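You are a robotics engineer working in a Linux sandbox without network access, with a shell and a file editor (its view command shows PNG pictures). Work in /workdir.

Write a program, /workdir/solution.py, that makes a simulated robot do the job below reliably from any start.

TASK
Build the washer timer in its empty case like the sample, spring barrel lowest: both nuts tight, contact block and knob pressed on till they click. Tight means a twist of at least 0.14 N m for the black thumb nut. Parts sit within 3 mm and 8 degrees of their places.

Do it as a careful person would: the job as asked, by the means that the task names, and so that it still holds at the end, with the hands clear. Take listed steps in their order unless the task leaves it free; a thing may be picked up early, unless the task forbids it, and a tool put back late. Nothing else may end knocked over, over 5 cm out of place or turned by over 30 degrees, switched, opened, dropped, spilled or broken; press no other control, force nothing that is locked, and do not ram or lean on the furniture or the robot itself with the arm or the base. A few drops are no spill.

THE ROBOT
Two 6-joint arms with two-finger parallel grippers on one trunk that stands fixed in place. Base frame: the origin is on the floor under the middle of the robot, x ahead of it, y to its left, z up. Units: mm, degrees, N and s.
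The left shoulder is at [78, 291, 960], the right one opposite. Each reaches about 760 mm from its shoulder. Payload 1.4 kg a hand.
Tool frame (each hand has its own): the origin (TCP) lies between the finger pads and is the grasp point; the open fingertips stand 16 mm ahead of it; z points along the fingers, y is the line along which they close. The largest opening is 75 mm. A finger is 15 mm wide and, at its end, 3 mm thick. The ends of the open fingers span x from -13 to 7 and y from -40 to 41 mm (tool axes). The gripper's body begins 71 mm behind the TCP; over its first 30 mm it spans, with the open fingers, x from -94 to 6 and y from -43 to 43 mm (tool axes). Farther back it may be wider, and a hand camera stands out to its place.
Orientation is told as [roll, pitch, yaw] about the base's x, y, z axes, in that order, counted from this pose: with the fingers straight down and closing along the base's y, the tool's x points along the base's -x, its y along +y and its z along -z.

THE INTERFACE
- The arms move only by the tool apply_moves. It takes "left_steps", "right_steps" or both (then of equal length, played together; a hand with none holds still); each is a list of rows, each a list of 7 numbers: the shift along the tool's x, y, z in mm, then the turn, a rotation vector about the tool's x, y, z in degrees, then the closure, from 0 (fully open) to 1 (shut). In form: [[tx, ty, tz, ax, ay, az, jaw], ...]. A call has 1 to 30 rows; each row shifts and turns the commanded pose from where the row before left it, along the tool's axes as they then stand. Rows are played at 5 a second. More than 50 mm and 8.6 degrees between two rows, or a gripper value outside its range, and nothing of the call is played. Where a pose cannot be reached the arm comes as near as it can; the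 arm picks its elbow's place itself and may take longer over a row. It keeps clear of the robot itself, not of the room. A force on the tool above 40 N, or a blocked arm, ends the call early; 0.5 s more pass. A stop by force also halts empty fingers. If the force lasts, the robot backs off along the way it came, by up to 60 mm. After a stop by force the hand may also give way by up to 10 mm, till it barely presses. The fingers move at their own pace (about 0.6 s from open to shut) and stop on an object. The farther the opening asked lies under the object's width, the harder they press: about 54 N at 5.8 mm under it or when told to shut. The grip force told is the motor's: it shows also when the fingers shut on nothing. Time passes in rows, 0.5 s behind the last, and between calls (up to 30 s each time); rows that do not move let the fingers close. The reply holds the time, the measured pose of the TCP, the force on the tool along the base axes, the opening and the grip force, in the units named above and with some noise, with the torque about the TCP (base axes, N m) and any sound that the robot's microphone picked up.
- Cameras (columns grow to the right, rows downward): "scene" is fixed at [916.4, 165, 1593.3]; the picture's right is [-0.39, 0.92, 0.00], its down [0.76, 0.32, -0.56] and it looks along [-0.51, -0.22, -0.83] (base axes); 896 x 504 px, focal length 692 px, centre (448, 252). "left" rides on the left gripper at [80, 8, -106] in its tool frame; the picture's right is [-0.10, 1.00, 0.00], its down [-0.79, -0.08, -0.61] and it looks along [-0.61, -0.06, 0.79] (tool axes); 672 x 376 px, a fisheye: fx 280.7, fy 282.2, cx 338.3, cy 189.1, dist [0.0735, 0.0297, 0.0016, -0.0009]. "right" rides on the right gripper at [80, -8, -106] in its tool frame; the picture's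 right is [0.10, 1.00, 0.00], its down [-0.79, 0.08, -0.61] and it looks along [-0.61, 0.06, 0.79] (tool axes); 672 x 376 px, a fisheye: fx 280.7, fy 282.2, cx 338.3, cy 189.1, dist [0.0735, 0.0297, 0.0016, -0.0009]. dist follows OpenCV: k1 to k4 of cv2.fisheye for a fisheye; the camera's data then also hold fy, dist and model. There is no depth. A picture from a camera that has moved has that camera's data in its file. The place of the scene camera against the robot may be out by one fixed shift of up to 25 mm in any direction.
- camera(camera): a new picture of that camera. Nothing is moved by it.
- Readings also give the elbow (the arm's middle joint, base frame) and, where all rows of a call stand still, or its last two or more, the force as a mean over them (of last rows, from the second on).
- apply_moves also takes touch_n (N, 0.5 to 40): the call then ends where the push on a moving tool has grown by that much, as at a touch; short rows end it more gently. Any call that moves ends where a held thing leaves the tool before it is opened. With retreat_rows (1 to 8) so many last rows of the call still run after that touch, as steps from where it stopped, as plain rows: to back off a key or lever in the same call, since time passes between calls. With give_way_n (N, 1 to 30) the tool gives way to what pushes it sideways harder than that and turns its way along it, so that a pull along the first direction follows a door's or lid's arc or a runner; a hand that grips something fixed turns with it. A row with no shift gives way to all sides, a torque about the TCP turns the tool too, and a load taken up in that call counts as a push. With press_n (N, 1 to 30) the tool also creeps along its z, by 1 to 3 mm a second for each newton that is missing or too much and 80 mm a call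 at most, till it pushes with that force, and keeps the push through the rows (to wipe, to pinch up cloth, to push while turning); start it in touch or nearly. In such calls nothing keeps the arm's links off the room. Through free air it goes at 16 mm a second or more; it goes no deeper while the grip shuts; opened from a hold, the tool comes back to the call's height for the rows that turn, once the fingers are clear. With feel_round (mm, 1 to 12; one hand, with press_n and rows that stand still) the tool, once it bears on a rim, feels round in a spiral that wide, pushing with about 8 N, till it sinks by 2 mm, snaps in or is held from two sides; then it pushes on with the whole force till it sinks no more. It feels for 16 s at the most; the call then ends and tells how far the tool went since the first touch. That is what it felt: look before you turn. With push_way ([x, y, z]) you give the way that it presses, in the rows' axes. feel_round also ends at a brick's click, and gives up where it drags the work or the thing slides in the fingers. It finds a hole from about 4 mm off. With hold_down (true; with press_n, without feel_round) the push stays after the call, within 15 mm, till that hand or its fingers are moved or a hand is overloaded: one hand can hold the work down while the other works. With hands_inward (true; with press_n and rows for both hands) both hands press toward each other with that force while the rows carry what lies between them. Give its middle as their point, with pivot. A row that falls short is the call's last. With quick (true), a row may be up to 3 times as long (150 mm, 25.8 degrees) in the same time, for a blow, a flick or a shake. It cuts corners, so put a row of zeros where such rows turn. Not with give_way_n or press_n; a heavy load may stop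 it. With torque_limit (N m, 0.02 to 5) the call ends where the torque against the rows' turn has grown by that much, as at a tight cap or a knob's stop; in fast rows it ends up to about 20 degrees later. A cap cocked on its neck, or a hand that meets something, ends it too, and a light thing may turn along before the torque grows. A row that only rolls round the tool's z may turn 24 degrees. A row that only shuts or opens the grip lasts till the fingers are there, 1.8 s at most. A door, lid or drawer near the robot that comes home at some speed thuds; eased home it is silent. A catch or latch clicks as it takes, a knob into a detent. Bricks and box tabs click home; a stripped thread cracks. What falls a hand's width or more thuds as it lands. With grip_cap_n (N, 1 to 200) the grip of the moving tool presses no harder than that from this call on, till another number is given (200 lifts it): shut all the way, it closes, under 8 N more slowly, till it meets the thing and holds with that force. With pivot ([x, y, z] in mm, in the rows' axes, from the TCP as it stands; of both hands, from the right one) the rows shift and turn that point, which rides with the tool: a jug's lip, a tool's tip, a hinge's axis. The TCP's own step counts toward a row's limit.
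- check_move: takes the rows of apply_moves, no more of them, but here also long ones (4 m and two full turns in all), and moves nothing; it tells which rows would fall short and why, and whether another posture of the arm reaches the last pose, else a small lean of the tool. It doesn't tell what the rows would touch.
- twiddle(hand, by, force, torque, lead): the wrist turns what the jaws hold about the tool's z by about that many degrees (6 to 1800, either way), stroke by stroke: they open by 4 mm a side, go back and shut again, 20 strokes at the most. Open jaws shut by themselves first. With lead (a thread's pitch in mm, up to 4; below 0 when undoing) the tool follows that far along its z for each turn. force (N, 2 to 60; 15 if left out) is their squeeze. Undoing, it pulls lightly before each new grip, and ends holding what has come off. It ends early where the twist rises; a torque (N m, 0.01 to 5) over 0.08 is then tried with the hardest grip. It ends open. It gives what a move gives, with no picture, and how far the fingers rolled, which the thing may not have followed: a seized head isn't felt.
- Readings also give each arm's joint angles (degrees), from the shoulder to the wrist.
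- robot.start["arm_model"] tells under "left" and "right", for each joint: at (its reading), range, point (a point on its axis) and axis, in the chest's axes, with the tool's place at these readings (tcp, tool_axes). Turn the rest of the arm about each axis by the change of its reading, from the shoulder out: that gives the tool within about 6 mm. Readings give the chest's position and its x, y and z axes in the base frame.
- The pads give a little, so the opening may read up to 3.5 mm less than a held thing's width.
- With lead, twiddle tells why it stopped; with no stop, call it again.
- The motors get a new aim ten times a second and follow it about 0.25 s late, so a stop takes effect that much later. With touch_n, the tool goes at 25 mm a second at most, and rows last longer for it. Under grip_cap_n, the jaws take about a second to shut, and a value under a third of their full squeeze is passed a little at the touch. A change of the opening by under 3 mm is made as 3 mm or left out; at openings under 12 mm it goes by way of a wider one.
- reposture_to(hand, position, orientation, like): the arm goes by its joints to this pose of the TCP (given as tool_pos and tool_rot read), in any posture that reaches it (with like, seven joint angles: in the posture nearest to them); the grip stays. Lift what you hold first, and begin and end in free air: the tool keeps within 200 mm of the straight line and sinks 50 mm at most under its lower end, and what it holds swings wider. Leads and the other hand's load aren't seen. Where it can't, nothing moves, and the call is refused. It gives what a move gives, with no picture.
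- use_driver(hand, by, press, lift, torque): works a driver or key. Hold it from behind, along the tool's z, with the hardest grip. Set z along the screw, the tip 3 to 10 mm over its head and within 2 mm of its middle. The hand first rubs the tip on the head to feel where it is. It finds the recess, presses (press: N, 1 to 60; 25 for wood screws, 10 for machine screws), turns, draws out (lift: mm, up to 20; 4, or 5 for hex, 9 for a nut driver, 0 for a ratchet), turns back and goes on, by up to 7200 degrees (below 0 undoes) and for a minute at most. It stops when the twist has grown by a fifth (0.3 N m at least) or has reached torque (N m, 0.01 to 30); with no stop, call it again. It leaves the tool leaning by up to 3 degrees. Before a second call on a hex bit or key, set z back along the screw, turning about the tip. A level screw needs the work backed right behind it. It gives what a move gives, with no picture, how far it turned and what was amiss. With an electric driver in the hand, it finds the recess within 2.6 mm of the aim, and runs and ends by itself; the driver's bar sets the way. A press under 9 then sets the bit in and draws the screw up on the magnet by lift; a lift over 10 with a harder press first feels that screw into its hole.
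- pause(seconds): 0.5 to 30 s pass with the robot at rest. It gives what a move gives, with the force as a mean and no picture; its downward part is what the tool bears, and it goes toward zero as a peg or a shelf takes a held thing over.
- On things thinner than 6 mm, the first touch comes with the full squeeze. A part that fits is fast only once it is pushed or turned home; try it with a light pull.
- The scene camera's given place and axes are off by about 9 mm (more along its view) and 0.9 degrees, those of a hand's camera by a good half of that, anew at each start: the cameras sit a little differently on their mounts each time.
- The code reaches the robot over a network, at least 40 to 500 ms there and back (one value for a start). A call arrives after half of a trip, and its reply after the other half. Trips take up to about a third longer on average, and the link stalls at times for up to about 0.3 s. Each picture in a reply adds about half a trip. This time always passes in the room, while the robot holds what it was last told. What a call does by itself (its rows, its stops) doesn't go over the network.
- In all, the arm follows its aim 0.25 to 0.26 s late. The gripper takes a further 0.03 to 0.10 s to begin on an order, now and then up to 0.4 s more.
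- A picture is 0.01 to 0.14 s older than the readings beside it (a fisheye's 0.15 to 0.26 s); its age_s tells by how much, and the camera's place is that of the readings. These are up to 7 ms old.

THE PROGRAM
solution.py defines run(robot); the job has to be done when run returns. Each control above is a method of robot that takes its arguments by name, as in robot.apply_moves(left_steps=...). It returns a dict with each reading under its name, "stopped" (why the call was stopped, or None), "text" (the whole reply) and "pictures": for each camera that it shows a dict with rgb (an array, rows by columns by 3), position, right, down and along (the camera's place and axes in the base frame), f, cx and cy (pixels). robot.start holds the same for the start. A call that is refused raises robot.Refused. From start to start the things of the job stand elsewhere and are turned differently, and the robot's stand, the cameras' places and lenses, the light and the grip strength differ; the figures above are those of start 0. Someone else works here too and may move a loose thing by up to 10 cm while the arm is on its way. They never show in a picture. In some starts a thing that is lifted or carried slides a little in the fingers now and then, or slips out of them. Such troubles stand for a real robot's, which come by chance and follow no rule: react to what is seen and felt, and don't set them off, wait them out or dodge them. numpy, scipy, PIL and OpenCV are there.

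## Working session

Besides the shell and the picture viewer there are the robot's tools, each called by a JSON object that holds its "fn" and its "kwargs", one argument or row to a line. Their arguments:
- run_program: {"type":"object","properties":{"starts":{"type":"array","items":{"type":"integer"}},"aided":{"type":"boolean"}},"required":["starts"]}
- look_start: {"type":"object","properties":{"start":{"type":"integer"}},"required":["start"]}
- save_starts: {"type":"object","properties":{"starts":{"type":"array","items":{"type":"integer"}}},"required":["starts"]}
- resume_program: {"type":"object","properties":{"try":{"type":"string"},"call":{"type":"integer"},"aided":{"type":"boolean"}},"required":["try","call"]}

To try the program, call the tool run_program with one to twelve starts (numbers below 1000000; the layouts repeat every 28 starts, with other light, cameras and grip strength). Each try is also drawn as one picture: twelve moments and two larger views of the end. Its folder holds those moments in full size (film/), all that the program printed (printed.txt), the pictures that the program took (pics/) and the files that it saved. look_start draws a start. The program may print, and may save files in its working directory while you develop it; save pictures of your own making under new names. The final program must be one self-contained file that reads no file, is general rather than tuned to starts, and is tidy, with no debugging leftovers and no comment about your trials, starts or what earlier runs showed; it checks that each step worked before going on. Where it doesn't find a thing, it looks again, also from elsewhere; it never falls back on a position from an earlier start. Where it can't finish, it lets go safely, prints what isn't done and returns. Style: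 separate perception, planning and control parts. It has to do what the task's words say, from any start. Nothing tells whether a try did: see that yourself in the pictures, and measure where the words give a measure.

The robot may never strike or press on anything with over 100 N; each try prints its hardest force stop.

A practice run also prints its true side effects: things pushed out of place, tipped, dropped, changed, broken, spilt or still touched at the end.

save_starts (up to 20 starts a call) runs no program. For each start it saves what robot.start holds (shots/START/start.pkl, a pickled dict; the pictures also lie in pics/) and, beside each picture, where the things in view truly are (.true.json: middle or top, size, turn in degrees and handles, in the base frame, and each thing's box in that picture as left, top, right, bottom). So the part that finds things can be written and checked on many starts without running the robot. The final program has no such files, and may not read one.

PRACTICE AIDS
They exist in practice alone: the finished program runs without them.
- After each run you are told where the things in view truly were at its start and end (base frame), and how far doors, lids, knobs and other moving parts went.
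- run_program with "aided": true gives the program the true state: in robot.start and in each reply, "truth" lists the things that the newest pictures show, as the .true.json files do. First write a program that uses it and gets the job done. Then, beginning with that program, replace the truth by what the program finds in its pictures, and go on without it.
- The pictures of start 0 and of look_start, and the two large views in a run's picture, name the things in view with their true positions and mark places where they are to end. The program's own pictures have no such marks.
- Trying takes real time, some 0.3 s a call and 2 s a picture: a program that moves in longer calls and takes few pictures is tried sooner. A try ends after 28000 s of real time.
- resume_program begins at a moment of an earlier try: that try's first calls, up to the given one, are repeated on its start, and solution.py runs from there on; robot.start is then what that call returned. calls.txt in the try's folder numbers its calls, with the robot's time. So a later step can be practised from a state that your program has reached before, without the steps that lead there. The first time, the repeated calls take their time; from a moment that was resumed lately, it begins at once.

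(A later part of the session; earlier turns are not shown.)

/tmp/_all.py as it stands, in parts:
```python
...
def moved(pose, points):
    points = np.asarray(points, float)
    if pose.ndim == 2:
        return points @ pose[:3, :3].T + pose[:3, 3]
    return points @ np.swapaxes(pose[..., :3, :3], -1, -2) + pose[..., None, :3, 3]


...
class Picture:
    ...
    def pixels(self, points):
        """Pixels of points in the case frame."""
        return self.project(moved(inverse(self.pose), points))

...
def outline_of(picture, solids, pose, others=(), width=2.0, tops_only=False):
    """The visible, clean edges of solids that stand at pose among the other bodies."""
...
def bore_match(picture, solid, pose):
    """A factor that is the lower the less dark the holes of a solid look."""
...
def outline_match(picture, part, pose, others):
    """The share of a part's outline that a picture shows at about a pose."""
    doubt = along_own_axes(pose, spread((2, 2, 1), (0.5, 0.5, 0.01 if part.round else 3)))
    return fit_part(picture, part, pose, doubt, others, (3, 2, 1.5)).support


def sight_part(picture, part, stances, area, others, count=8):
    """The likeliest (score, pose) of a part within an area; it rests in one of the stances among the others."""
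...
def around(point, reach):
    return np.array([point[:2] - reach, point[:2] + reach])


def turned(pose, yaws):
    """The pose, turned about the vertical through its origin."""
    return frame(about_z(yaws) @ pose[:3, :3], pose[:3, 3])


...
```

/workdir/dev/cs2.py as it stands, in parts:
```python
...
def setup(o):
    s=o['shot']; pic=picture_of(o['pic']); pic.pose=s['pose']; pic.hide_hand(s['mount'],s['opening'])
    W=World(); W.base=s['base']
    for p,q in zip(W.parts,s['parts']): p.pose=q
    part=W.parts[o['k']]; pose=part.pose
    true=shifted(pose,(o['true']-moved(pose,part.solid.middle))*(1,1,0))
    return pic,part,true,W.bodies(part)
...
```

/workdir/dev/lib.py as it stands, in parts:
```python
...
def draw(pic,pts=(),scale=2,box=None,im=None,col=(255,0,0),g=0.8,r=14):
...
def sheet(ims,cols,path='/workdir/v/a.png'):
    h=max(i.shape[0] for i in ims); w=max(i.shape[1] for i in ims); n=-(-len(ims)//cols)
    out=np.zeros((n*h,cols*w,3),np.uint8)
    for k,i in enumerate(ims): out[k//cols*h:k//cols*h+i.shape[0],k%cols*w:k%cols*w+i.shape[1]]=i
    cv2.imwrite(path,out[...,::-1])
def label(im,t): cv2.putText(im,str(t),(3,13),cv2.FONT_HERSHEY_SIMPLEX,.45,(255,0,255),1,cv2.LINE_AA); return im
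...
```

```bash
cd /workdir/dev; cat > cs4.py <<'EOF'
exec(open('/workdir/dev/cs2.py').read().split("if __name__")[0])
ims=[]
for a in sys.argv[1:]:
    r,n=a.split(':'); o=[o for o in D if o['run'].endswith(r) and o['n']==int(n)][0]
    pic,part,true,others=setup(o); m=moved(true,part.solid.middle)
    sc,q=sight_part(pic,part,turned(true,[0] if part.round else np.r_[-12:13:3]),around(m,20),others)[0]
    ol=outline_of(pic,[part.solid],q,others); u=pic.pixels(m); h=150 if part.kind=='plate' else 60
    im=draw(pic,pic.pixels(moved(q,ol.points))[::3],195/h,(*(u-h),*(u+h)),r=12); draw(pic,[u],195/h,(*(u-h),*(u+h)),im=im,col=(0,0,255),r=40)
    ims.append(label(im,f'{a} s{sc:.2f} o{outline_match(pic,part,q,others):.2f} b{bore_match(pic,part.solid,q):.2f} z{true[2,3]:.0f} t{o["tilt"]}'))
sheet(ims,4)
EOF
python3 cs4.py 40:462 42:434 42:452 56:273 60:306 62:285 57:287 57:292 57:299 62:311 43:182 60:65; for s in 56 57 62 60; do grep -A400 "checkpoint top" ../runs/026_start$s/notes.txt | sed '/checkpoint thumb/q' | grep -E "==|>>|sight|fit|lowered|held|at grip|shut|check " | cut -c1-130 | head -28; echo; done
```

```text
246|493 >> the right hand finds no place to look from
253|505 == top plate right 9 [-107.1 -194.7 10.0] 20/-75 [-40.0 180.0 0.0] 20/-55 12.0
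255|521    sight 0.40 [1.0 1.0 0.0]
255|521    fit 0.73/233 sink 0.3 [-0.2 -0.8 -0.0] [-106.3 -194.5 10.0] lean 0
257|524    fit 0.64/254 sink 0.3 [-0.9 0.9 -0.0] [-106.7 -193.4 10.4] lean 0
260|528    fit 0.80/184 sink 0.3 [0.7 -2.2 0.0] [-106.1 -194.9 9.8] lean 0
260|528   at grip: ahead 3.6 aside 0.0 deep 1.5 open 72
262|531   shut 40.3 53.3
265|537    held 0.15/206 [-0.4 0.6 -0.5 -0.0 -0.1 -0.0]
267|541   lowered [-0.4 2.6 8.6 -0.0 0.1 0.1]
271|553 == top plate left 5 [-41.3 182.3 8.6] 40/-70 [0.0 0.0 52.7] 40/-90 12.0
273|560    sight 0.06 [-11.0 13.0 0.0]
273|560    sight 0.07 [-12.0 13.0 0.0]
273|560 >> the top plate is not where it was seen
308|704 == top plate left 5 [-48.0 177.0 0.0] 40/-78 [0.0 0.0 52.7] 40/-90 12.0
310|711    sight 0.32 [-1.0 0.0 0.0]
310|711    sight 0.32 [-1.0 0.0 0.0]
310|711    fit 0.84/292 sink 0.3 [0.3 -0.2 -0.1] [-48.7 176.8 -0.1] lean 0
312|716    fit 0.82/290 sink 0.3 [1.5 -0.8 -0.8] [-48.4 176.5 -0.1] lean 0
316|721    fit 0.81/273 sink 0.3 [0.5 -0.3 -0.5] [-48.6 176.4 -0.1] lean 0
316|721   at grip: ahead -1.6 aside -1.2 deep -1.8 open 72
318|726   shut 38.8 52.0
321|732    held 0.49/225 [0.1 -1.1 -0.1 0.2 -0.2 -0.2]
323|734    held 0.51/214 [0.1 -0.0 0.1 -0.1 0.1 0.1]
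326|740   lowered [-0.1 0.1 0.5 -0.2 -0.1 0.2]
329|744   check 0.90/195 height -0.3 lean 1 0.9 0.9 0.9 0.4 0.4 0.4 0.1

263|598 == top plate right 7 [-107.1 -194.7 10.0] 15/-90 [-90.0 160.0 0.0] 15/-90 12.0
265|616    sight 0.41 [1.0 2.0 0.0]
265|616    fit 0.71/353 sink 0.4 [0.4 -1.3 -0.1] [-105.7 -194.0 9.9] lean 1
267|619    fit 0.58/283 sink 0.3 [0.4 -0.3 -0.1] [-105.4 -194.8 9.7] lean 0
269|622    fit 0.74/223 sink 0.3 [-0.3 -0.2 -0.1] [-105.9 -195.4 9.6] lean 1
269|622   at grip: ahead 2.8 aside 0.6 deep 6.3 open 72
272|625    fit 0.64/271 sink 0.3 [1.3 0.9 -0.1] [-105.4 -195.1 9.6] lean 0
274|628    fit 0.54/249 sink 0.3 [-0.1 1.6 -0.1] [-105.5 -194.5 10.0] lean 0
274|628   at grip: ahead -3.2 aside -1.7 deep -0.7 open 72
276|634   shut 39.3 51.6
279|640    held 0.67/171 [0.2 -0.1 -0.7 0.5 -0.0 0.2]
281|644   lowered [3.5 1.6 8.8 0.4 -0.9 0.2]
285|657 == top plate left 4 [-86.5 161.6 8.8] 30/-90 [0.0 0.0 52.7] 30/-90 12.0
287|664    sight 0.21 [1.0 7.0 0.0]
287|664    sight 0.21 [1.0 7.0 0.0]
287|664    fit 0.44/280 sink 0.3 [-1.6 6.1 0.1] [-87.1 174.7 8.9] lean 1
287|664 >> the top plate lies elsewhere
288|670 == top plate left 4 [-87.1 174.7 8.9] 30/-90 [0.0 0.0 52.7] 30/-90 12.0
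292|676    sight 0.21 [0.0 -5.0 0.0]
292|676    sight 0.21 [0.0 -5.0 0.0]
292|676    fit 0.42/302 sink 0.4 [-0.8 0.1 -0.0] [-87.9 169.7 8.9] lean 0
292|676 >> the top plate lies elsewhere
294|691 == top plate right 7 [-87.9 169.7 8.9] 10/-105 [-140.0 150.0 0.0] 10/75 12.0
299|706    sight 0.20 [-3.0 -12.0 0.0]
299|706    sight 0.20 [-3.0 -12.0 0.0]
299|706    fit 0.33/422 sink 0.3 [0.7 6.7 -0.0] [-90.3 164.5 8.8] lean 0
299|706 >> the top plate lies elsewhere
302|720 == top plate left 4 [-90.3 164.5 8.8] 30/-90 [0.0 0.0 52.7] 30/-90 12.0

250|564 == thumb nut PULL left 11 [68.0 25.0 0.0] 30/-80 [0.0 84.0 0.0]
252|571    sight 0.38 [0.0 1.0 0.0]
252|571    fit 0.65/70 sink 0.3 [0.6 -0.6 0.1] [68.6 25.4 0.1] lean 0
254|573    fit 0.49/69 sink 0.3 [-0.3 0.2 -0.5] [68.6 25.4 -0.1] lean 2
256|576    fit 0.26/59 sink 0.3 [-0.7 -0.2 -0.6] [67.6 25.3 -0.2] lean 2
256|576   at grip: ahead 1.0 aside -0.6 deep 0.2 open 7
260|586    sight 0.51 [-2.0 -2.0 0.0]
260|586    fit 0.87/73 sink 0.4 [0.0 -0.2 0.0] [65.6 107.2 0.0] lean 0
261|596 == top plate right 9 [-107.1 -193.7 10.0] 30/-75 [-40.0 180.0 0.0] 30/-15 12.0
263|603    sight 0.38 [1.0 1.0 0.0]
263|603    fit 0.69/258 sink 0.3 [-0.3 -1.0 -0.0] [-106.4 -193.7 10.0] lean 1
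265|605    fit 0.59/262 sink 0.3 [-0.6 1.3 0.0] [-106.8 -192.5 10.4] lean 0
267|608    fit 0.57/296 sink 0.3 [2.9 -5.0 0.1] [-104.9 -197.3 8.5] lean 0
267|608   at grip: ahead 4.7 aside 1.5 deep 0.1 open 72
270|612    fit 0.59/277 sink 0.3 [0.0 -0.9 0.0] [-104.9 -197.9 8.2] lean 1
272|614    fit 0.55/291 sink 0.3 [0.7 -0.8 0.1] [-104.4 -198.8 7.9] lean 1
272|614   at grip: ahead -0.0 aside 1.5 deep 3.7 open 72
274|622   shut 40.0 46.7
277|628    held 0.34/247 [-0.2 -0.5 0.8 -0.2 -0.1 0.0]
279|632   lowered [-2.0 1.1 7.6 0.3 0.1 -0.1]
283|645 == top plate left 4 [-41.9 178.8 7.6] 30/-30 [0.0 0.0 52.7] 30/-90 12.0
285|651    sight 0.24 [-11.0 9.0 0.0]
285|651    sight 0.24 [-11.0 9.0 0.0]
285|651    fit 0.47/246 sink 0.3 [0.1 1.2 -0.0] [-52.8 189.1 7.6] lean 0
285|651 >> the top plate lies elsewhere
286|656 == top plate left 7 [-52.8 189.1 7.6] 10/-41 [-90.0 160.0 0.0] 10/35 12.0
290|666    sight 0.13 [6.0 -2.0 0.0]
290|666    sight 0.13 [6.0 -2.0 0.0]

285|625 == thumb nut left 14 [-14.0 -98.0 0.0] 40/-50 [-90.0 180.0 0.0] 40/-65 4.5
289|634    sight 0.28 [1.0 1.0 0.0]
289|634    sight 0.28 [1.0 1.0 0.0]
289|634    fit 0.64/67 sink 0.3 [0.2 -0.4 0.0] [-12.8 -97.4 0.0] lean 0
291|637    fit 0.19/49 sink 0.2 [6.6 -8.6 -2.5] [-5.6 -107.0 0.0] lean 0
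294|640    fit 0.14/21 sink 0.2 [0.2 -0.6 -0.3] [-12.6 -98.3 -0.0] lean 0
294|640   at grip: ahead -1.2 aside 1.9 deep -0.2 open 25
296|643   shut 19.6 48.8
300|653    held 0.39/48 [0.0 0.1 1.1 -0.0 -0.6 -0.0]
302|656   lowered [0.2 -1.4 -0.6 -0.0 -0.4 -0.3]
304|661 == top plate left 9 [-107.1 -193.7 10.0] 40/-75 [-140.0 -50.0 0.0] 40/-75 12.0
306|669    sight 0.14 [1.0 4.0 0.0]
306|669    sight 0.14 [1.0 4.0 0.0]
306|669    fit 0.68/238 sink 0.3 [-0.3 -4.4 -0.0] [-106.4 -194.1 10.0] lean 0
308|674    fit 0.61/184 sink 0.3 [-1.6 4.2 -0.1] [-107.5 -190.3 10.8] lean 0
310|676    fit 0.71/169 sink 0.2 [-0.4 -0.1 -0.0] [-107.6 -190.4 10.6] lean 0
310|676   at grip: ahead 2.4 aside -1.0 deep 6.9 open 72
313|680    fit 0.68/199 sink 0.3 [0.8 -1.6 -0.0] [-106.7 -192.3 10.5] lean 0
315|682    fit 0.76/161 sink 0.3 [-2.4 3.2 -0.0] [-108.1 -188.7 10.9] lean 0
315|682   at grip: ahead -5.2 aside -0.1 deep 3.1 open 72
318|686    fit 0.61/182 sink 0.3 [0.4 -0.4 -0.0] [-107.8 -189.4 10.7] lean 0
321|688    fit 0.49/251 sink 0.3 [2.5 -3.0 0.1] [-104.9 -191.5 8.8] lean 1
321|688   at grip: ahead 5.3 aside 5.4 deep -1.9 open 72
324|692    fit 0.87/191 sink 0.2 [-0.9 -6.4 0.2] [-105.8 -198.0 9.0] lean 0
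326|695    fit 0.85/198 sink 0.2 [-0.8 2.6 -0.2] [-106.1 -195.5 9.7] lean 1
326|695   at grip: ahead -2.7 aside -1.9 deep 0.8 open 72
328|700   shut 39.3 48.9
331|706    held 0.49/111 [0.9 -0.6 0.7 -0.1 -0.0 0.4]
```

View /workdir/v/a.png

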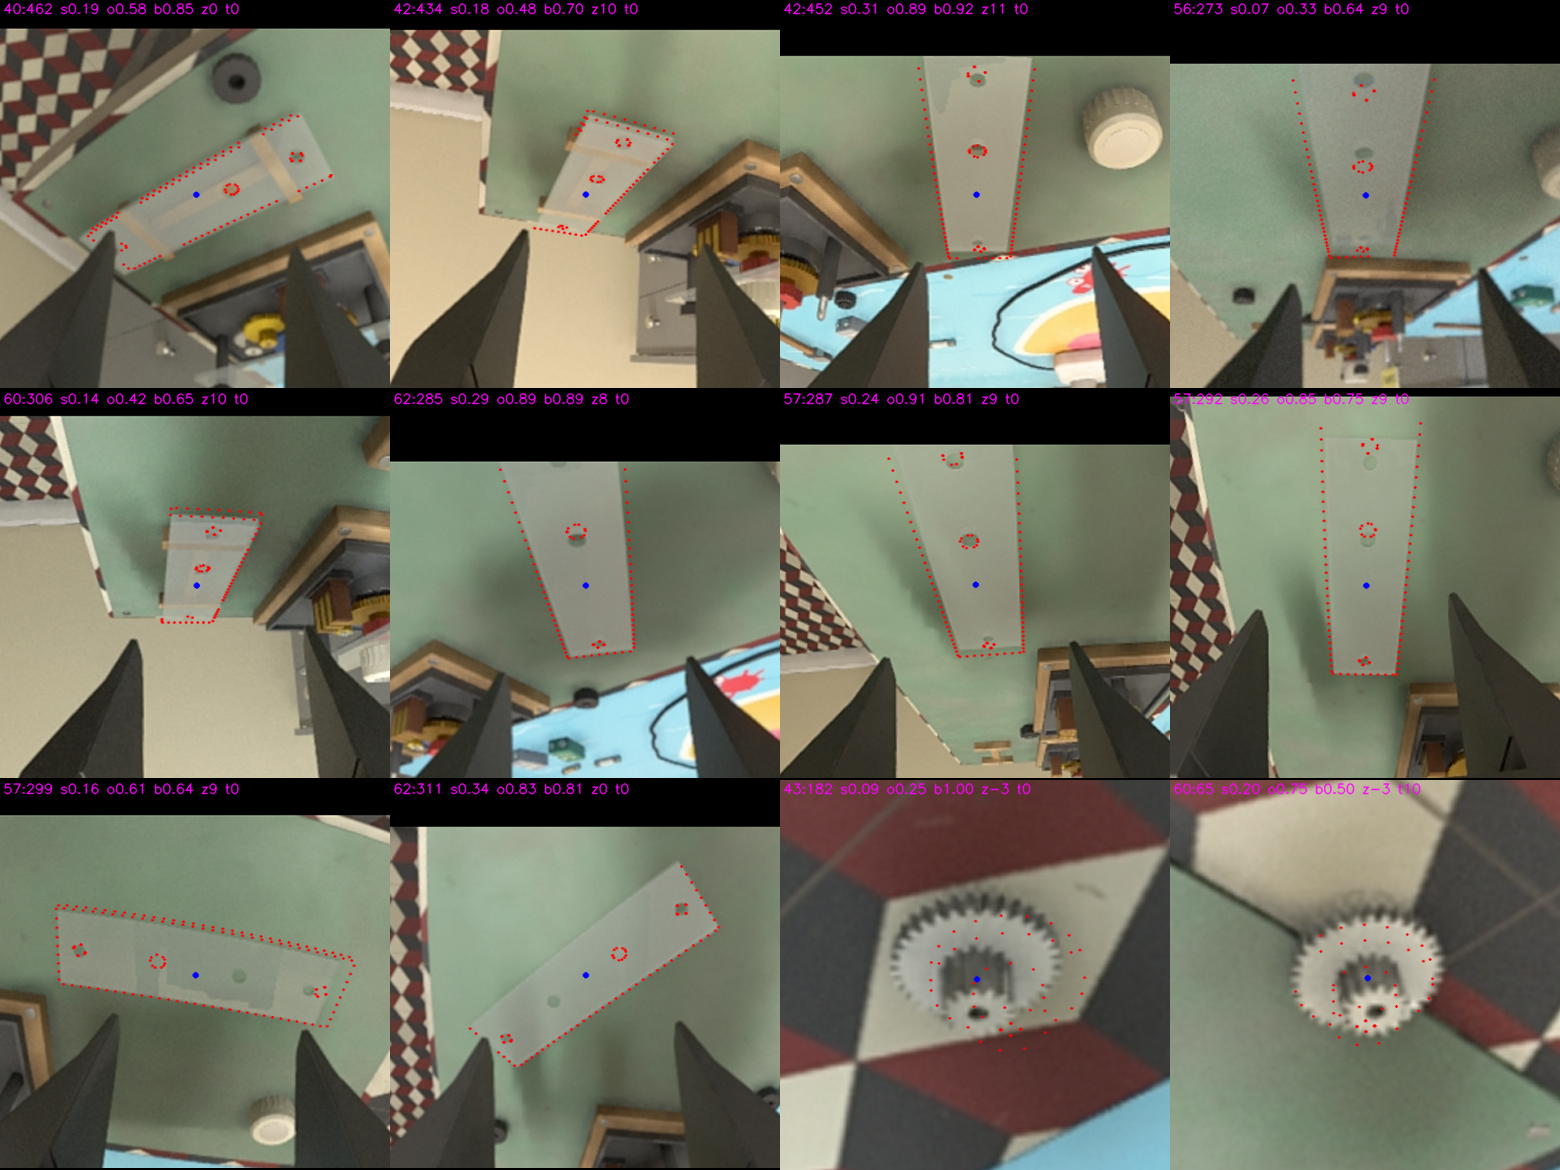

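```bash
cd /workdir; wc -l src/*.py; cp -r src bak/src_h; cat src/70_job.py
```

```text
   224 src/10_geometry.py
   213 src/15_things.py
   269 src/20_tracking.py
   288 src/25_finding.py
   155 src/30_kinematics.py
   324 src/35_planning.py
   247 src/50_arm.py
   439 src/60_hand.py
   211 src/70_job.py
  2370 total
# ======================================================================================
# The job
# ======================================================================================

class Job:
    """Decides what is done next, and by which hand."""
    LOOKOUTS = np.array([(40, 0, 0), (-50, 110, 0), (-50, 230, 0), (-50, 350, 0), (-100, 0, 0), (-70, -100, 0),
                         PLATE_AT])
    VANTAGES = ((230, 0), (200, 35), (280, -35))    # distance, and swing off the line from the shoulder

    def __init__(self, robot):
        self.robot, self.world = robot, World()
        self.hands = {side: Hand(robot, side, self.world) for side in ("left", "right")}
        self.surveys = 0

    # -- the hands

    def models(self):
        return {side: hand.arm.model for side, hand in self.hands.items()}

    def park(self, but=None):
        for hand in self.hands.values():
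            if hand is not but:
                hand.park()

    def ready(self, side):
        """The hand of that side, calibrated, with the other one out of its way."""
        hand = self.hands[side]
        self.park(but=hand)
        if not hand.calibrated:
            hand.calibrate()
        return hand

    def nearest_side(self, point):
        return min(self.hands, key=lambda side: length(self.models()[side].shoulder_at - point))

    def persist(self, attempts, step, *arguments):
        """Repeats a step until it tells that it is through."""
        for _ in range(attempts):
            try:
                for hand in self.hands.values():
                    if hand.part is not None:
                        hand.release()
                if step(*arguments):
                    return True
            except Trouble as trouble:
                print(trouble)
        return False

    def wind_up(self):
        """Leaves the hands empty and clear of the work."""
        for hand in self.hands.values():
            for step in [hand.release, hand.set_down_here] * (hand.part is not None) + [hand.park] * 2:
                try:
                    step()
                except Trouble as trouble:
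                    print(trouble)

    # -- finding things

    def overviews(self):
        """Pictures of the whole table: the scene camera's, then those of the hands."""
        self.park()
        yield Picture(self.robot.camera(camera="scene")["pictures"]["scene"])
        for hand in self.hands.values():
            self.park(but=hand)
            yield hand.overview()

    def find_case(self):
        """Finds the case and tells the arms where they stand."""
        for picture in self.overviews():
            base = find_case(picture)
            picture.pose = base @ picture.told
            to_camera = adjoint(inverse(picture.pose))
            fit = search_camera(picture, to_camera @ spread((4, 4, 20), (1, 1, 1.5)) @ to_camera.T, FURNITURE)
            if fit.support > 0.45:
                self.world.base = base
                for hand in self.hands.values():
                    hand.arm.model = ArmModel(hand.arm.chain, base)
                return True
        return False

    def survey(self, wanted):
        """Looks the whole workplace over with the hands' cameras, each time from other places."""
        pictures, (distance, swing) = [], self.VANTAGES[self.surveys % len(self.VANTAGES)]
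        self.surveys += 1
        for target in sorted(self.LOOKOUTS, key=self.nearest_side):
            hand = self.ready(self.nearest_side(target))
            hand.arm.choose_opening(FULL_OPENING)
            try:
                hand.go_to_view(target, distance, 65, swing)
            except Trouble as trouble:
                print(trouble)
            pictures.append(hand.look())
        self.world.survey(pictures, wanted)
        note("survey", *(f"{p.name[:5]}" + ("?" if p.pose is None else f"{p.pose[:3, 3].round()}{p.score:.2f}") for p in self.world.parts if not p.mounted))  #DBG
        return wanted.pose is not None

    def search(self, part):
        if any(self.survey(part) for _ in self.VANTAGES):
            return
        self.world.false_leads.clear()
        raise Lost(f"the {part.name} is nowhere to be seen")

    def check_seat(self, hand, part):
        """Looks if a part sits where it belongs; one that does not gets the pose in which it is seen."""
        most = 7 if part.fastening == "thread" else 2.2
        height = hand.height_of(part)
        if height is None or height > most:
            hand.go_to_view(part.seat[:3, 3], 160, 45)
            height = hand.height_of(part)
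        part.pose = None if height is None else raised(part.seat, max(height, 0))
        part.mounted = height is not None and height < most and (part.fastening != "click" or hand.arm.clicked)

    # -- moving the parts

    def plan(self, part, failed, later=None):
        """The next move for a part, planned for calibrated arms."""
        if part.pose is None:
            self.search(part)
        while True:
            move = plan_move(part, self.models(), Relief(self.world.bodies(part), part), failed, later)
            fresh = [side for side in ([move.side] if move else self.hands) if not self.hands[side].calibrated]
            if fresh:
                self.ready(fresh[0])
            elif move:
                return move
            else:
                self.ready(self.nearest_side(part.pose[:3, 3])).inspect(part, part.pose)
                raise Trouble(f"no hand can take the {part.name}")

    def make_move(self, part, move, failed):
        """Carries out a pull or a transfer; one that goes wrong is added to the failed ones."""
        hand, at_seat = self.ready(move.side), False
        if isinstance(move, Pull): note(f"== {part.name} PULL {move.side} {move.cost:.0f}", part.pose[:3, 3], desc(move.hook), move.way)  #DBG
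        else: note(f"== {part.name} {move.side} {move.cost:.0f}", move.start[:3, 3], desc(move.start @ move.grip), move.end[:3, 3], desc(move.end @ move.grip), move.room)  #DBG
        try:
            if isinstance(move, Pull):
                failed.append(move)
                hand.pull(part, move)
            elif move.final:
                hand.take(part, move)
                hand.bring_over(move.end)
                at_seat = True
                hand.build_in(move.end)
            else:
                hand.take(part, move)
                hand.put_down(move.end)
        except Trouble as trouble:
            print(trouble)
            at_seat &= not hand.holds()
            if isinstance(trouble, Lost):
                part.pose = None
            elif not isinstance(trouble, Moved) and isinstance(move, Transfer):
                failed.append(move)
            hand.release()
        if at_seat:
            self.check_seat(hand, part)

    def move_clear(self, part, failed):
        """Moves a loose part that the parts before it would hem in; tells whether it is clear."""
        later = Relief(self.world.bodies_before(part), part)
        if part.pose is not None and not is_hemmed_in(part, self.models(), later):
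            return True
        self.make_move(part, self.plan(part, failed, later), failed)
        return False

    def tighten(self, nut):
        strokes = plan_strokes(nut, self.models(), Relief(self.world.bodies(nut), nut))
        if strokes is None:
            raise Trouble("no hand can turn the thumb nut")
        hand = self.ready(strokes.side)
        note("strokes", strokes.side, desc(strokes.grip), strokes.first, strokes.last)  #DBG
        try:
            hand.screw_down(nut, strokes)
        except Trouble:
            hand.release()
            self.check_seat(hand, nut)
            raise
        nut.pose = nut.seat

    def advance(self, part, failed):
        """Takes a part one move further; tells whether it is built in for good."""
        if not part.mounted:
            self.make_move(part, self.plan(part, failed), failed)
        if part.mounted and part.fastening == "thread":
            self.tighten(part)
        return part.mounted

    def build(self):
        if self.world.base is None and not self.persist(2, self.find_case):
            return
        for number, part in enumerate(self.world.parts):
            if ONLY == ['survey']: return self.survey(part)  #DBG
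            if part.done or ONLY and not any(name in part.name for name in ONLY): continue  #DBG
            checkpoint(self, part.name)  #DBG
            if part.kind == "plate":
                self.persist(1, self.survey, part)
                for waiting in self.world.parts[number + 1:]:
                    self.persist(7, self.move_clear, waiting, [])
            part.done = self.persist(14, self.advance, part, [])
            if not part.done:
                return


def run(robot):
    job = Job(robot)
    job.build()
    job.wind_up()
    undone = [part.name for part in job.world.parts if not part.done]
    print("not done: " + ", ".join(undone) if undone else "the timer is built")
```

```bash
cd /workdir; cat src/60_hand.py
```

```text
# ======================================================================================
# Control: what a hand can do with the parts
# ======================================================================================

class Lost(Trouble):
    """A part is not where it was thought to be."""


class Moved(Trouble):
    """A part was found somewhere else."""


def squared(held, solid):
    """How a part lies in the hand once the pads have shut on it."""
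    across = held[:3, np.abs(held[1, :3]).argmax()]
    axes = Rotation.align_vectors((0, np.sign(across[1]), 0), across)[0].as_matrix()
    held = frame(axes, FINGERTIP - axes @ FINGERTIP) @ held
    return shifted(held, (0, -moved(held, solid.middle)[1], 0))


class Hand:
    """An arm that looks at the parts, takes them and builds them in."""
    PARKED = np.array([-55.0, -5, 95, 70, 90, 0])
    PECKS = ((0, 0), (0, 0), (-1.5, 0), (1.5, 0), (0, 0), (-3, 0), (3, 0), (0, 1.4), (0, -1.4), (0, 0),
             (1.6, 1.6), (-1.6, -1.6), (1.6, -1.6), (-1.6, 1.6))      # along and across the camera's view
    HARD_TWIST = 0.16   # N m beyond the friction of the joints

    def __init__(self, robot, side, world):
        self.arm, self.world = Arm(robot, side), world
        self.calibrated = False
        self.part = None
        self.held = None        # the part in the tool frame
        self.width = 0.0        # of the part, between the fingers
        self.origin = None      # the pose in which the part was taken

    # -- getting about

    def outline(self):
        """Points over the hand and what it holds, in the tool frame."""
        points = hand_points(max(self.arm.opening, FULL_OPENING * (1 - self.arm.closure)))
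        return points if self.part is None else np.vstack([points, moved(self.held, self.part.solid.points[::3])])

    def rise_needed(self):
        """A function that tells for tool poses how much higher the hand has to be to move sideways."""
        relief, points = Relief(self.world.bodies(self.part)), self.outline()
        return lambda tools: relief.rise(moved(tools, points))

    def rise(self, least=0.0):
        arm = self.arm
        height = max(self.rise_needed()(arm.tool), least)
        out = way_out(arm.model, moved(arm.tool, self.outline()))
        if length(out) > 3:
            goal = shifted(raised(arm.tool, height), out)
            arm.lift(min(height, 15))
            arm.glide(goal)
        elif height > 3:
            arm.lift(height)

    def travel(self, goal, least=0.0):
        """Goes to a clear place over a goal, at least so much higher."""
        self.rise()
        rise = self.rise_needed()
        clear = shifted(goal, way_out(self.arm.model, moved(goal, self.outline())))
        self.arm.swing(self.arm.model.joints_for(raised(clear, max(rise(goal), rise(clear), least))), rise)

    def park(self):
        """Gets out of the other arm's way."""
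        if np.abs(self.arm.joints - self.PARKED).max() > 5:
            if self.arm.model is None:
                self.arm.swing(self.PARKED)
            else:
                self.rise()
                self.arm.swing(self.PARKED, self.rise_needed())

    # -- looking

    def fit_view(self, picture, wide):
        """Fits a picture's pose to the case; also tells how surprising the result is."""
        arm, others = self.arm, self.world.loose_bodies()
        arm.pose_picture(picture)
        doubt = arm.camera_doubt(picture.joints)
        fit = Fit(picture.pose) if wide else fit_camera(picture, doubt, others, (8, 5, 3, 2, 1.5))
        if wide or fit.count > 200 and fit.support < 0.4:
            fit = search_camera(picture, doubt * (1 if wide else 4), others)
        step = step_of(inverse(picture.pose) @ fit.pose)
        return fit, step @ np.linalg.solve(doubt + np.linalg.inv(fit.information + 1e-6 * np.eye(6)), step)

    def look(self, wide=False):
        """Takes a picture and learns from it where the hand is, if it shows the case clearly."""
        arm = self.arm
        if self.part is not None:
            self.part.pose = arm.tool @ self.held
        for _ in range(2):
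            picture = arm.snap()
            fit, surprise = self.fit_view(picture, wide)
            if surprise < 60:
                break
            note(f"     cam surprised {fit.support:.2f}/{fit.count} s{surprise:.0f}")  #DBG
        before = arm.miss(HERE)  #DBG
        found = fit.support * fit.count
        if fit.support > 0.4 and found > 25 and (surprise < 12 + found / 5 or found > 300):
            arm.learn(picture, fit, jolt=max(surprise - 15, 0) / 50)
            picture.fit = fit
        note(f"     cam {'rejected ' * (picture.fit is None)}{fit.support:.2f}/{fit.count} s{surprise:.0f}", before - arm.miss(HERE))  #DBG
        return picture

    def go_to_view(self, target, distance, elevation, swing=0.0):
        view = plan_view(self.arm.model, self.arm.mount, self.world.bodies(), target, distance, elevation, swing)
        if view is None:
            raise Trouble(f"the {self.arm.side} hand finds no place to look from")
        self.travel(view)

    def overview(self):
        """A picture of the table from the posture in which the arm began."""
        self.arm.choose_opening(FULL_OPENING)
        self.arm.swing(self.arm.chain.at)
        picture = self.arm.snap()
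        picture.hide_hand(self.arm.mount, picture.opening)
        return picture

    def calibrate(self):
        """Learns the errors of the arm and of its camera's mount from three views of the case."""
        arm, pictures = self.arm, []
        arm.choose_opening(FULL_OPENING)
        for view in ((300, 62, 0), (260, 56, -35), (230, 48, 35)):
            self.go_to_view(np.array([0, -20, FLOOR]), *view)
            pictures.append(self.look(wide=True))
        mount = fit_mount(pictures, arm.told_mount)
        note("mount", step_of(inverse(arm.told_mount) @ mount.pose), mount.support)  #DBG
        pictures = [picture for picture in pictures if picture.fit is not None]
        if not pictures or mount.support < 0.25:
            raise Trouble(f"the {arm.side} camera does not show the case and the fingers")
        arm.mount, arm.model = mount.pose, ArmModel(arm.chain, arm.model.stand)
        for picture in pictures:
            arm.learn(picture, picture.fit)
        self.world.base, self.calibrated = arm.model.base(), True

    def sight(self, picture, part, expected):
        """The pose of a part that should lie about where it is expected."""
        others, middle = self.world.bodies(part), moved(expected, part.solid.middle)
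        close, all_round = ([0], [0]) if part.round else (np.r_[-12:13:3, 168:193:3], np.r_[0:360:4])
        score, pose = sight_part(picture, part, turned(expected, close), around(middle, 20), others)[0]
        note(f"   sight {score:.2f}", pose[:3, 3] - expected[:3, 3])  #DBG
        if score < SURE_SCORE:
            farther = sight_part(picture, part, turned(expected, all_round), around(middle, 120), others)[0]
            note(f"   sight {farther[0]:.2f}", farther[1][:3, 3] - expected[:3, 3])  #DBG
            if farther[0] > max(1.5 * score, LEAST_SCORE):
                score, pose = farther
        if score < 0.7 * LEAST_SCORE:
            self.world.false_leads.append((part.name, middle))
            part.pose = None
            raise Lost(f"the {part.name} is not where it was seen")
        part.pose = self.measure(picture, part, pose).pose
        step = step_of(inverse(expected) @ part.pose)
        if length(step[:3]) > 12 or length(step[3:]) > 12:
            part.pose = self.world.settled(part, part.pose)
            raise Moved(f"the {part.name} lies elsewhere")
        return part.pose

    def measure(self, picture, part, pose):
        """Fits a part that rests on something at about that pose."""
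        arm, rest = self.arm, self.world.settled(part, pose)
        ground = ground_at(moved(pose, part.corners))
        askew = rest[2, 3] < 7 and ground.min() < ground.max()
        ray = unit(moved(pose, part.solid.middle) - picture.pose[:3, 3])
        start = shifted(pose if askew else frame(rest[:3, :3], pose[:3, 3]), ray * (rest - pose)[2, 3] / ray[2])
        sink = np.sqrt(arm.tool[2, :3] @ arm.model.doubt_at(arm.joints)[:3, :3] @ arm.tool[2, :3])
        lean = 7 if askew else 0.5
        doubt = along_own_axes(start, spread((4, 4, sink / 2 + askew), (lean, lean, 0.01 if part.round else 3)))
        fits = [fit_part(picture, part, start @ frame(origin=(0, along, 0)), doubt, self.world.bodies(part),
                         (6, 4, 3, 2, 1.5)) for along in ((0, -4, 4) if part.kind == "plate" else (0,))]
        fit = max(fits, key=lambda fit: fit.support)
        note(f"   fit {fit.support:.2f}/{fit.count} sink {sink:.1f}", fit.pose[:3, 3] - pose[:3, 3], fit.pose[:3, 3], f"lean {lean_of(fit.pose):.0f}")  #DBG
        return fit

    def look_again(self, part, pose):
        """Measures a part once more after a short move, unless it is hidden."""
        seen = inverse(self.arm.tool) @ pose
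        picture = self.look()
        share = share_seen(picture, part, pose, self.world.bodies(part))
        fit = self.measure(picture, part, self.arm.tool @ seen)
        if share < 0.4 or share < 0.8 and fit.support < 0.4:
            note(f"   hidden {share:.2f}")  #DBG
            return pose
        if fit.support < 0.25:
            raise Moved(f"the {part.name} has shifted")
        return fit.pose

    def look_at_held(self):
        """Learns where the hand is and how the part lies in it, which may have slid."""
        self.check_hold()
        picture, part, tool = self.look(), self.part, self.arm.tool
        fit = fit_held(picture, part, tool, self.held, self.world.bodies(part))
        note(f"   held {fit.support:.2f}/{fit.count}", step_of(inverse(tool @ self.held) @ fit.pose))  #DBG
        if fit.support > 0.2:
            self.held = inverse(tool) @ fit.pose

    # -- taking and putting down

    def holds(self):
        return self.part is not None and -5.5 < self.arm.opening - self.width < 3

    def check_hold(self):
        if not self.holds():
            raise Lost(f"the {self.part.name} is not between the fingers")

    def widest_opening(self, part, tool, least):
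        """How far the fingers can open at a tool pose without coming near other things."""
        openings = np.minimum(least + np.arange(0, 21, 4), FULL_OPENING)
        cramp = Relief(self.world.bodies(part), part).cramp(moved(tool, hand_points(openings)))
        return openings[np.cumprod(cramp[1:] == 0).sum()]

    def reach_round(self, part, pose, grip):
        """Sets the open fingers down on both sides of a part; returns its pose."""
        arm, lead = self.arm, np.zeros(3)
        for _ in range(4):
            top = moved(pose, part.corners)[:, 2].max()
            hover = np.clip(top + 4 - moved(pose @ grip, FINGERTIP)[2], 10, 22)
            arm.glide(raised(pose @ grip, hover), pace=15)
            pose = self.look_again(part, pose)
            arm.dip(FINGERTIP, moved(pose @ grip, FINGERTIP) + lead + 4 * UP, 5 if part.hub else 4)
            arm.settle(FINGERTIP, moved(pose @ grip, FINGERTIP)[2])
            pose = self.look_again(part, pose)
            ahead, aside, deep = arm.miss(pose @ grip) @ level_axes(arm.tool)
            note(f"  at grip: ahead {ahead:.1f} aside {aside:.1f} deep {deep:.1f} open {arm.opening:.0f}")  #DBG
            if abs(ahead) < (2.8 if part.round else 4) and abs(aside) < 5 and -3 < deep < 6:
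                return pose
            lead += 0.6 * level_axes(arm.tool) @ np.clip((ahead, aside, 0), -5, 5)
            arm.lift(hover + 6)
        raise Trouble(f"the fingers do not get round the {part.name}")

    def inspect(self, part, expected):
        """The pose of a part, seen from a good place close by."""
        self.arm.choose_opening(FULL_OPENING)
        self.go_to_view(moved(expected, part.solid.middle), 160, 62)
        return self.sight(self.look(), part, expected)

    def approach(self, part, expected, tool, opening):
        """Sets the fingers down at a tool pose that is planned for the expected pose of a part; returns its pose."""
        self.arm.choose_opening(opening)
        self.travel(tool, least=50)
        picture = self.look()
        if share_seen(picture, part, expected, self.world.bodies(part)) > 0.85:
            pose = self.sight(picture, part, expected)
        else:
            pose = self.inspect(part, expected)
            self.arm.choose_opening(opening)
            self.travel(tool, least=50)
            self.look()
        grip, relief = inverse(expected) @ tool, Relief(self.world.bodies(part), part)
        if length((pose - expected)[:2, 3]) > 4 and np.isinf(relief.cramp(moved(pose @ grip, hand_points(opening)))):
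            part.pose = self.world.settled(part, pose)
            raise Moved(f"the {part.name} lies too near to other things for this grip")
        return self.reach_round(part, pose, grip)

    def take(self, part, transfer):
        arm, opening = self.arm, transfer.width + transfer.room
        tool = above_ground(transfer.start @ transfer.grip, hand_points(opening))
        opening = opening if part.hub else self.widest_opening(part, tool, opening)
        pose = self.approach(part, transfer.start, tool, opening)
        for force in (10, 200):     # a hard first touch can flip a small part
            arm.set_opening(0, grip_cap_n=force)
        self.held = squared(inverse(arm.tool) @ pose, part.solid)
        self.part, self.width, self.origin = part, transfer.width, transfer.start
        note("  shut", arm.opening, arm.reply[arm.side + "_grasp_force"])  #DBG
        self.check_hold()
        self.rise(least=25)

    def pull(self, part, pull):
        arm, expected = self.arm, part.pose
        hook = above_ground(pull.hook, hand_points(pull.opening))
        start = self.approach(part, expected, hook, pull.opening)
        goal = shifted(hook, (start - expected)[:3, 3] * (1, 1, 0) + pull.way + HOOK_GAP * unit(pull.way))
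        arm.glide(goal, pace=6, free=False)
        note("  pulled", arm.miss(goal))  #DBG
        part.pose = self.world.settled(part, shifted(start, pull.way))
        self.rise(least=50)
        part.pose = self.world.settled(part, self.inspect(part, part.pose))

    def let_go(self, pose):
        """Opens the fingers, leaves the part at a pose, and rises."""
        self.arm.set_opening(self.widest_opening(self.part, self.arm.tool, self.width + 9))
        self.part.pose, self.part = pose, None
        self.rise(least=45)

    def height_over(self, pose):
        return (self.arm.tool @ self.held)[2, 3] - pose[2, 3]

    def lower_to(self, pose):
        """Brings the held part down until it rests at a pose."""
        goal = above_ground(pose @ inverse(self.held), hand_points(self.width))
        if self.height_over(pose) > 14:
            self.arm.glide(raised(goal, 8), free=False)
        self.arm.glide(raised(goal, -2), pace=5, free=False)
        self.check_hold()
        note("  lowered", step_of(inverse(pose) @ self.arm.tool @ self.held))  #DBG

    def put_down(self, pose):
        self.travel(pose @ inverse(self.held), least=35)
        self.look_at_held()
        self.lower_to(pose)
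        self.let_go(self.world.settled(self.part, self.arm.tool @ self.held))

    def release(self):
        """Puts back what the hand still holds, and gets clear of the things."""
        if self.part is not None:
            try:
                self.check_hold()
                self.put_down(self.origin)
            except Lost:
                self.let_go(None)
        self.rise(least=25)

    def set_down_here(self):
        """Lowers what the hand holds until it touches something, and lets it go."""
        if self.part is not None:
            self.arm.glide(raised(self.arm.tool, -self.height_over(HERE)), pace=5, free=False, touch_n=10)
            self.let_go(None)

    # -- building in

    def bring_over(self, seat):
        self.travel(raised(seat, self.part.entry) @ inverse(self.held), least=25)
        self.look_at_held()

    def sinks_in(self, seat):
        """Tells whether the held part, dipped at its entry, goes on down."""
        arm, part, height = self.arm, self.part, self.height_over(seat)
        inside = part.entry - (4.5 if part.entry > 12 else 2.5)
        for _ in range(3):
            if arm.clicked or height < inside:
                break
            arm.deepen(3)
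            before, height = height, self.height_over(seat)
            if height > before - 0.7:
                break
        self.check_hold()
        if part.fastening == "thread" and height < inside:      # a nut that is not on its stud would fall
            self.look_at_held()
            return self.height_over(seat) < inside + 0.5 and length((arm.tool @ self.held - seat)[:2, 3]) < 3.2
        return arm.clicked or height < inside

    def is_caught(self):
        """Lifts the held part off its entry; tells whether it stays there, as a nut that has taken its thread."""
        before = self.arm.tool
        self.arm.lift(14, free=False)
        return self.part.fastening == "thread" and -self.arm.miss(before)[2] < 5

    def thread_on(self, seat):
        """Gets the held part onto its pin, stud or shaft, or into its pocket, by light dips."""
        arm, part, lead = self.arm, self.part, np.zeros(3)
        for peck in self.PECKS:
            arm.glide(raised(seat, part.entry + 4.5) @ inverse(self.held), pace=9)
            self.look_at_held()
            note("  hover", step_of(inverse(raised(seat, part.entry)) @ arm.tool @ self.held))  #DBG
            target = seat[:3, 3] + level_axes(arm.tool) @ (*peck, part.entry + 1)
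            arm.dip(self.held[:3, 3], target + lead, 8, may_roll=part.round)
            lead += 0.4 * np.clip(target - (arm.tool @ self.held)[:3, 3], -3, 3) * (1, 1, 0)
            went_in = self.sinks_in(seat)
            note("  peck", step_of(inverse(raised(seat, part.entry)) @ arm.tool @ self.held), lead)  #DBG
            if went_in or self.is_caught():
                return
        raise Trouble(f"the {part.name} does not go on")

    def press(self, seat):
        """Pushes the held part down harder and harder until it clicks."""
        arm, point = self.arm, self.held[:3, 3]
        arm.take_command()
        per_newton, rest = arm.load(point, -UP), arm.aim
        for force in np.arange(4.0, 25, 4):
            done = arm.play(rest + np.outer([force - 2, force, force], per_newton))
            note(f"  press {force}", step_of(inverse(seat) @ arm.tool @ self.held), arm.reply[arm.side + "_force"])  #DBG
            if arm.clicked or not done:
                break
        if done:
            arm.play(rest + np.outer(np.linspace(force, 0, 4)[1:], per_newton))
        note(f"  eased", step_of(inverse(seat) @ arm.tool @ self.held), arm.reply[arm.side + "_force"])  #DBG
        return arm.clicked

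    def build_in(self, seat):
        part, self.arm.clicked = self.part, False
        self.thread_on(seat)
        if part.fastening == "click":
            if not self.press(seat):
                raise Trouble(f"the {part.name} does not click")
        elif not part.fastening:
            self.lower_to(seat)
        self.let_go(raised(seat, 4.6 * (part.fastening == "thread")))

    def height_of(self, part):
        """How far a part is seen to stand over its seat; None if it is not seen there."""
        picture, others = self.look(), self.world.bodies(part)
        doubt = spread((0.4, 0.4, 1.5), (1.5, 1.5, 0.3))
        fits = [fit_part(picture, part, raised(part.seat, height), doubt, others, (4, 3, 2, 1.5))
                for height in np.arange(0, part.entry + 1, 2.5)]
        fit = max(fits, key=lambda fit: fit.support * fit.count)
        height = fit.pose[2, 3] - part.seat[2, 3]
        note(f"  check {fit.support:.2f}/{fit.count} height {height:.1f} lean {lean_of(fit.pose):.0f}", *(f"{f.support:.1f}" for f in fits[:8]))  #DBG
        return height if fit.support > 0.38 and fit.count > 15 else None

    def stroke(self, nut, strokes):
        """Turns a nut by one stroke and goes back; tells the twist at its end, or None if the grip failed."""
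        arm, width, axis = self.arm, nut.widths[0], inverse(strokes.grip)[:3, 3]
        arm.dip(axis, nut.seat[:3, 3] + 6 * UP, 6, may_roll=True)
        arm.settle(axis, nut.seat[2, 3])
        arm.set_opening(0)
        m0, w = moved(arm.tool, axis) - nut.seat[:3, 3], arm.opening  #DBG
        arc = arm.model.joints_for(strokes.arc(strokes.first, strokes.last))
        turned_round = -5.5 < arm.opening - width < 3 and arm.follow(arc[1:], free=False, quick=True)
        twist = arm.reply[f"{arm.side}_wrist_torque"][2] if turned_round else None
        note("  stroke", m0, w, moved(arm.tool, axis) - nut.seat[:3, 3], f"at {strokes.heading_of(arm.tool):.0f}", "M", arm.reply[arm.side + "_wrist_torque"], arm.reply[arm.side + "_grasp_force"])  #DBG
        arm.set_opening(width + FINGER_ROOM)
        back = raised(strokes.arc(strokes.heading_of(arm.tool), strokes.first), 18)
        arm.follow(arm.model.joints_for(np.concatenate([raised(back[:1], -9), back])), quick=True)
        return twist

    def screw_down(self, nut, strokes):
        """Turns a nut until it lies on the plate and the fingers slip on it at their hardest grip."""
        arm, span = self.arm, strokes.first - strokes.last
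        arm.choose_opening(nut.widths[0] + FINGER_ROOM)
        self.travel(strokes.tools(strokes.last))
        for heading in (strokes.last, strokes.last + span / 2):
            arm.swing(arm.model.joints_for(raised(strokes.tools(heading), 25)))
            self.look()
        arm.follow(arm.model.joints_for(raised(strokes.arc(strokes.last + span / 2, strokes.first), 18)))
        twists, hard, failed, down_at = [], 0, 0, np.inf
        while failed < 5 and len(twists) * span < 11 * 360:
            if hard > 1 or failed or len(twists) % 5 == 0:
                height = self.height_of(nut)
                down_at = min(down_at, len(twists)) if height is not None and height < 1.1 else np.inf
                if down_at <= len(twists) - (0 if hard > 1 else 2.5 * 360 / span):
                    return self.rise(least=30)
            twist = self.stroke(nut, strokes)
            failed = failed + 1 if twist is None else 0
            if twist is not None:
                running = np.median(twists) if len(twists) > 3 else 0.1
                hard = hard + 1 if twist > running + self.HARD_TWIST else 0
                twists.append(twist)
        raise Trouble("the thumb nut does not get tight")
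```

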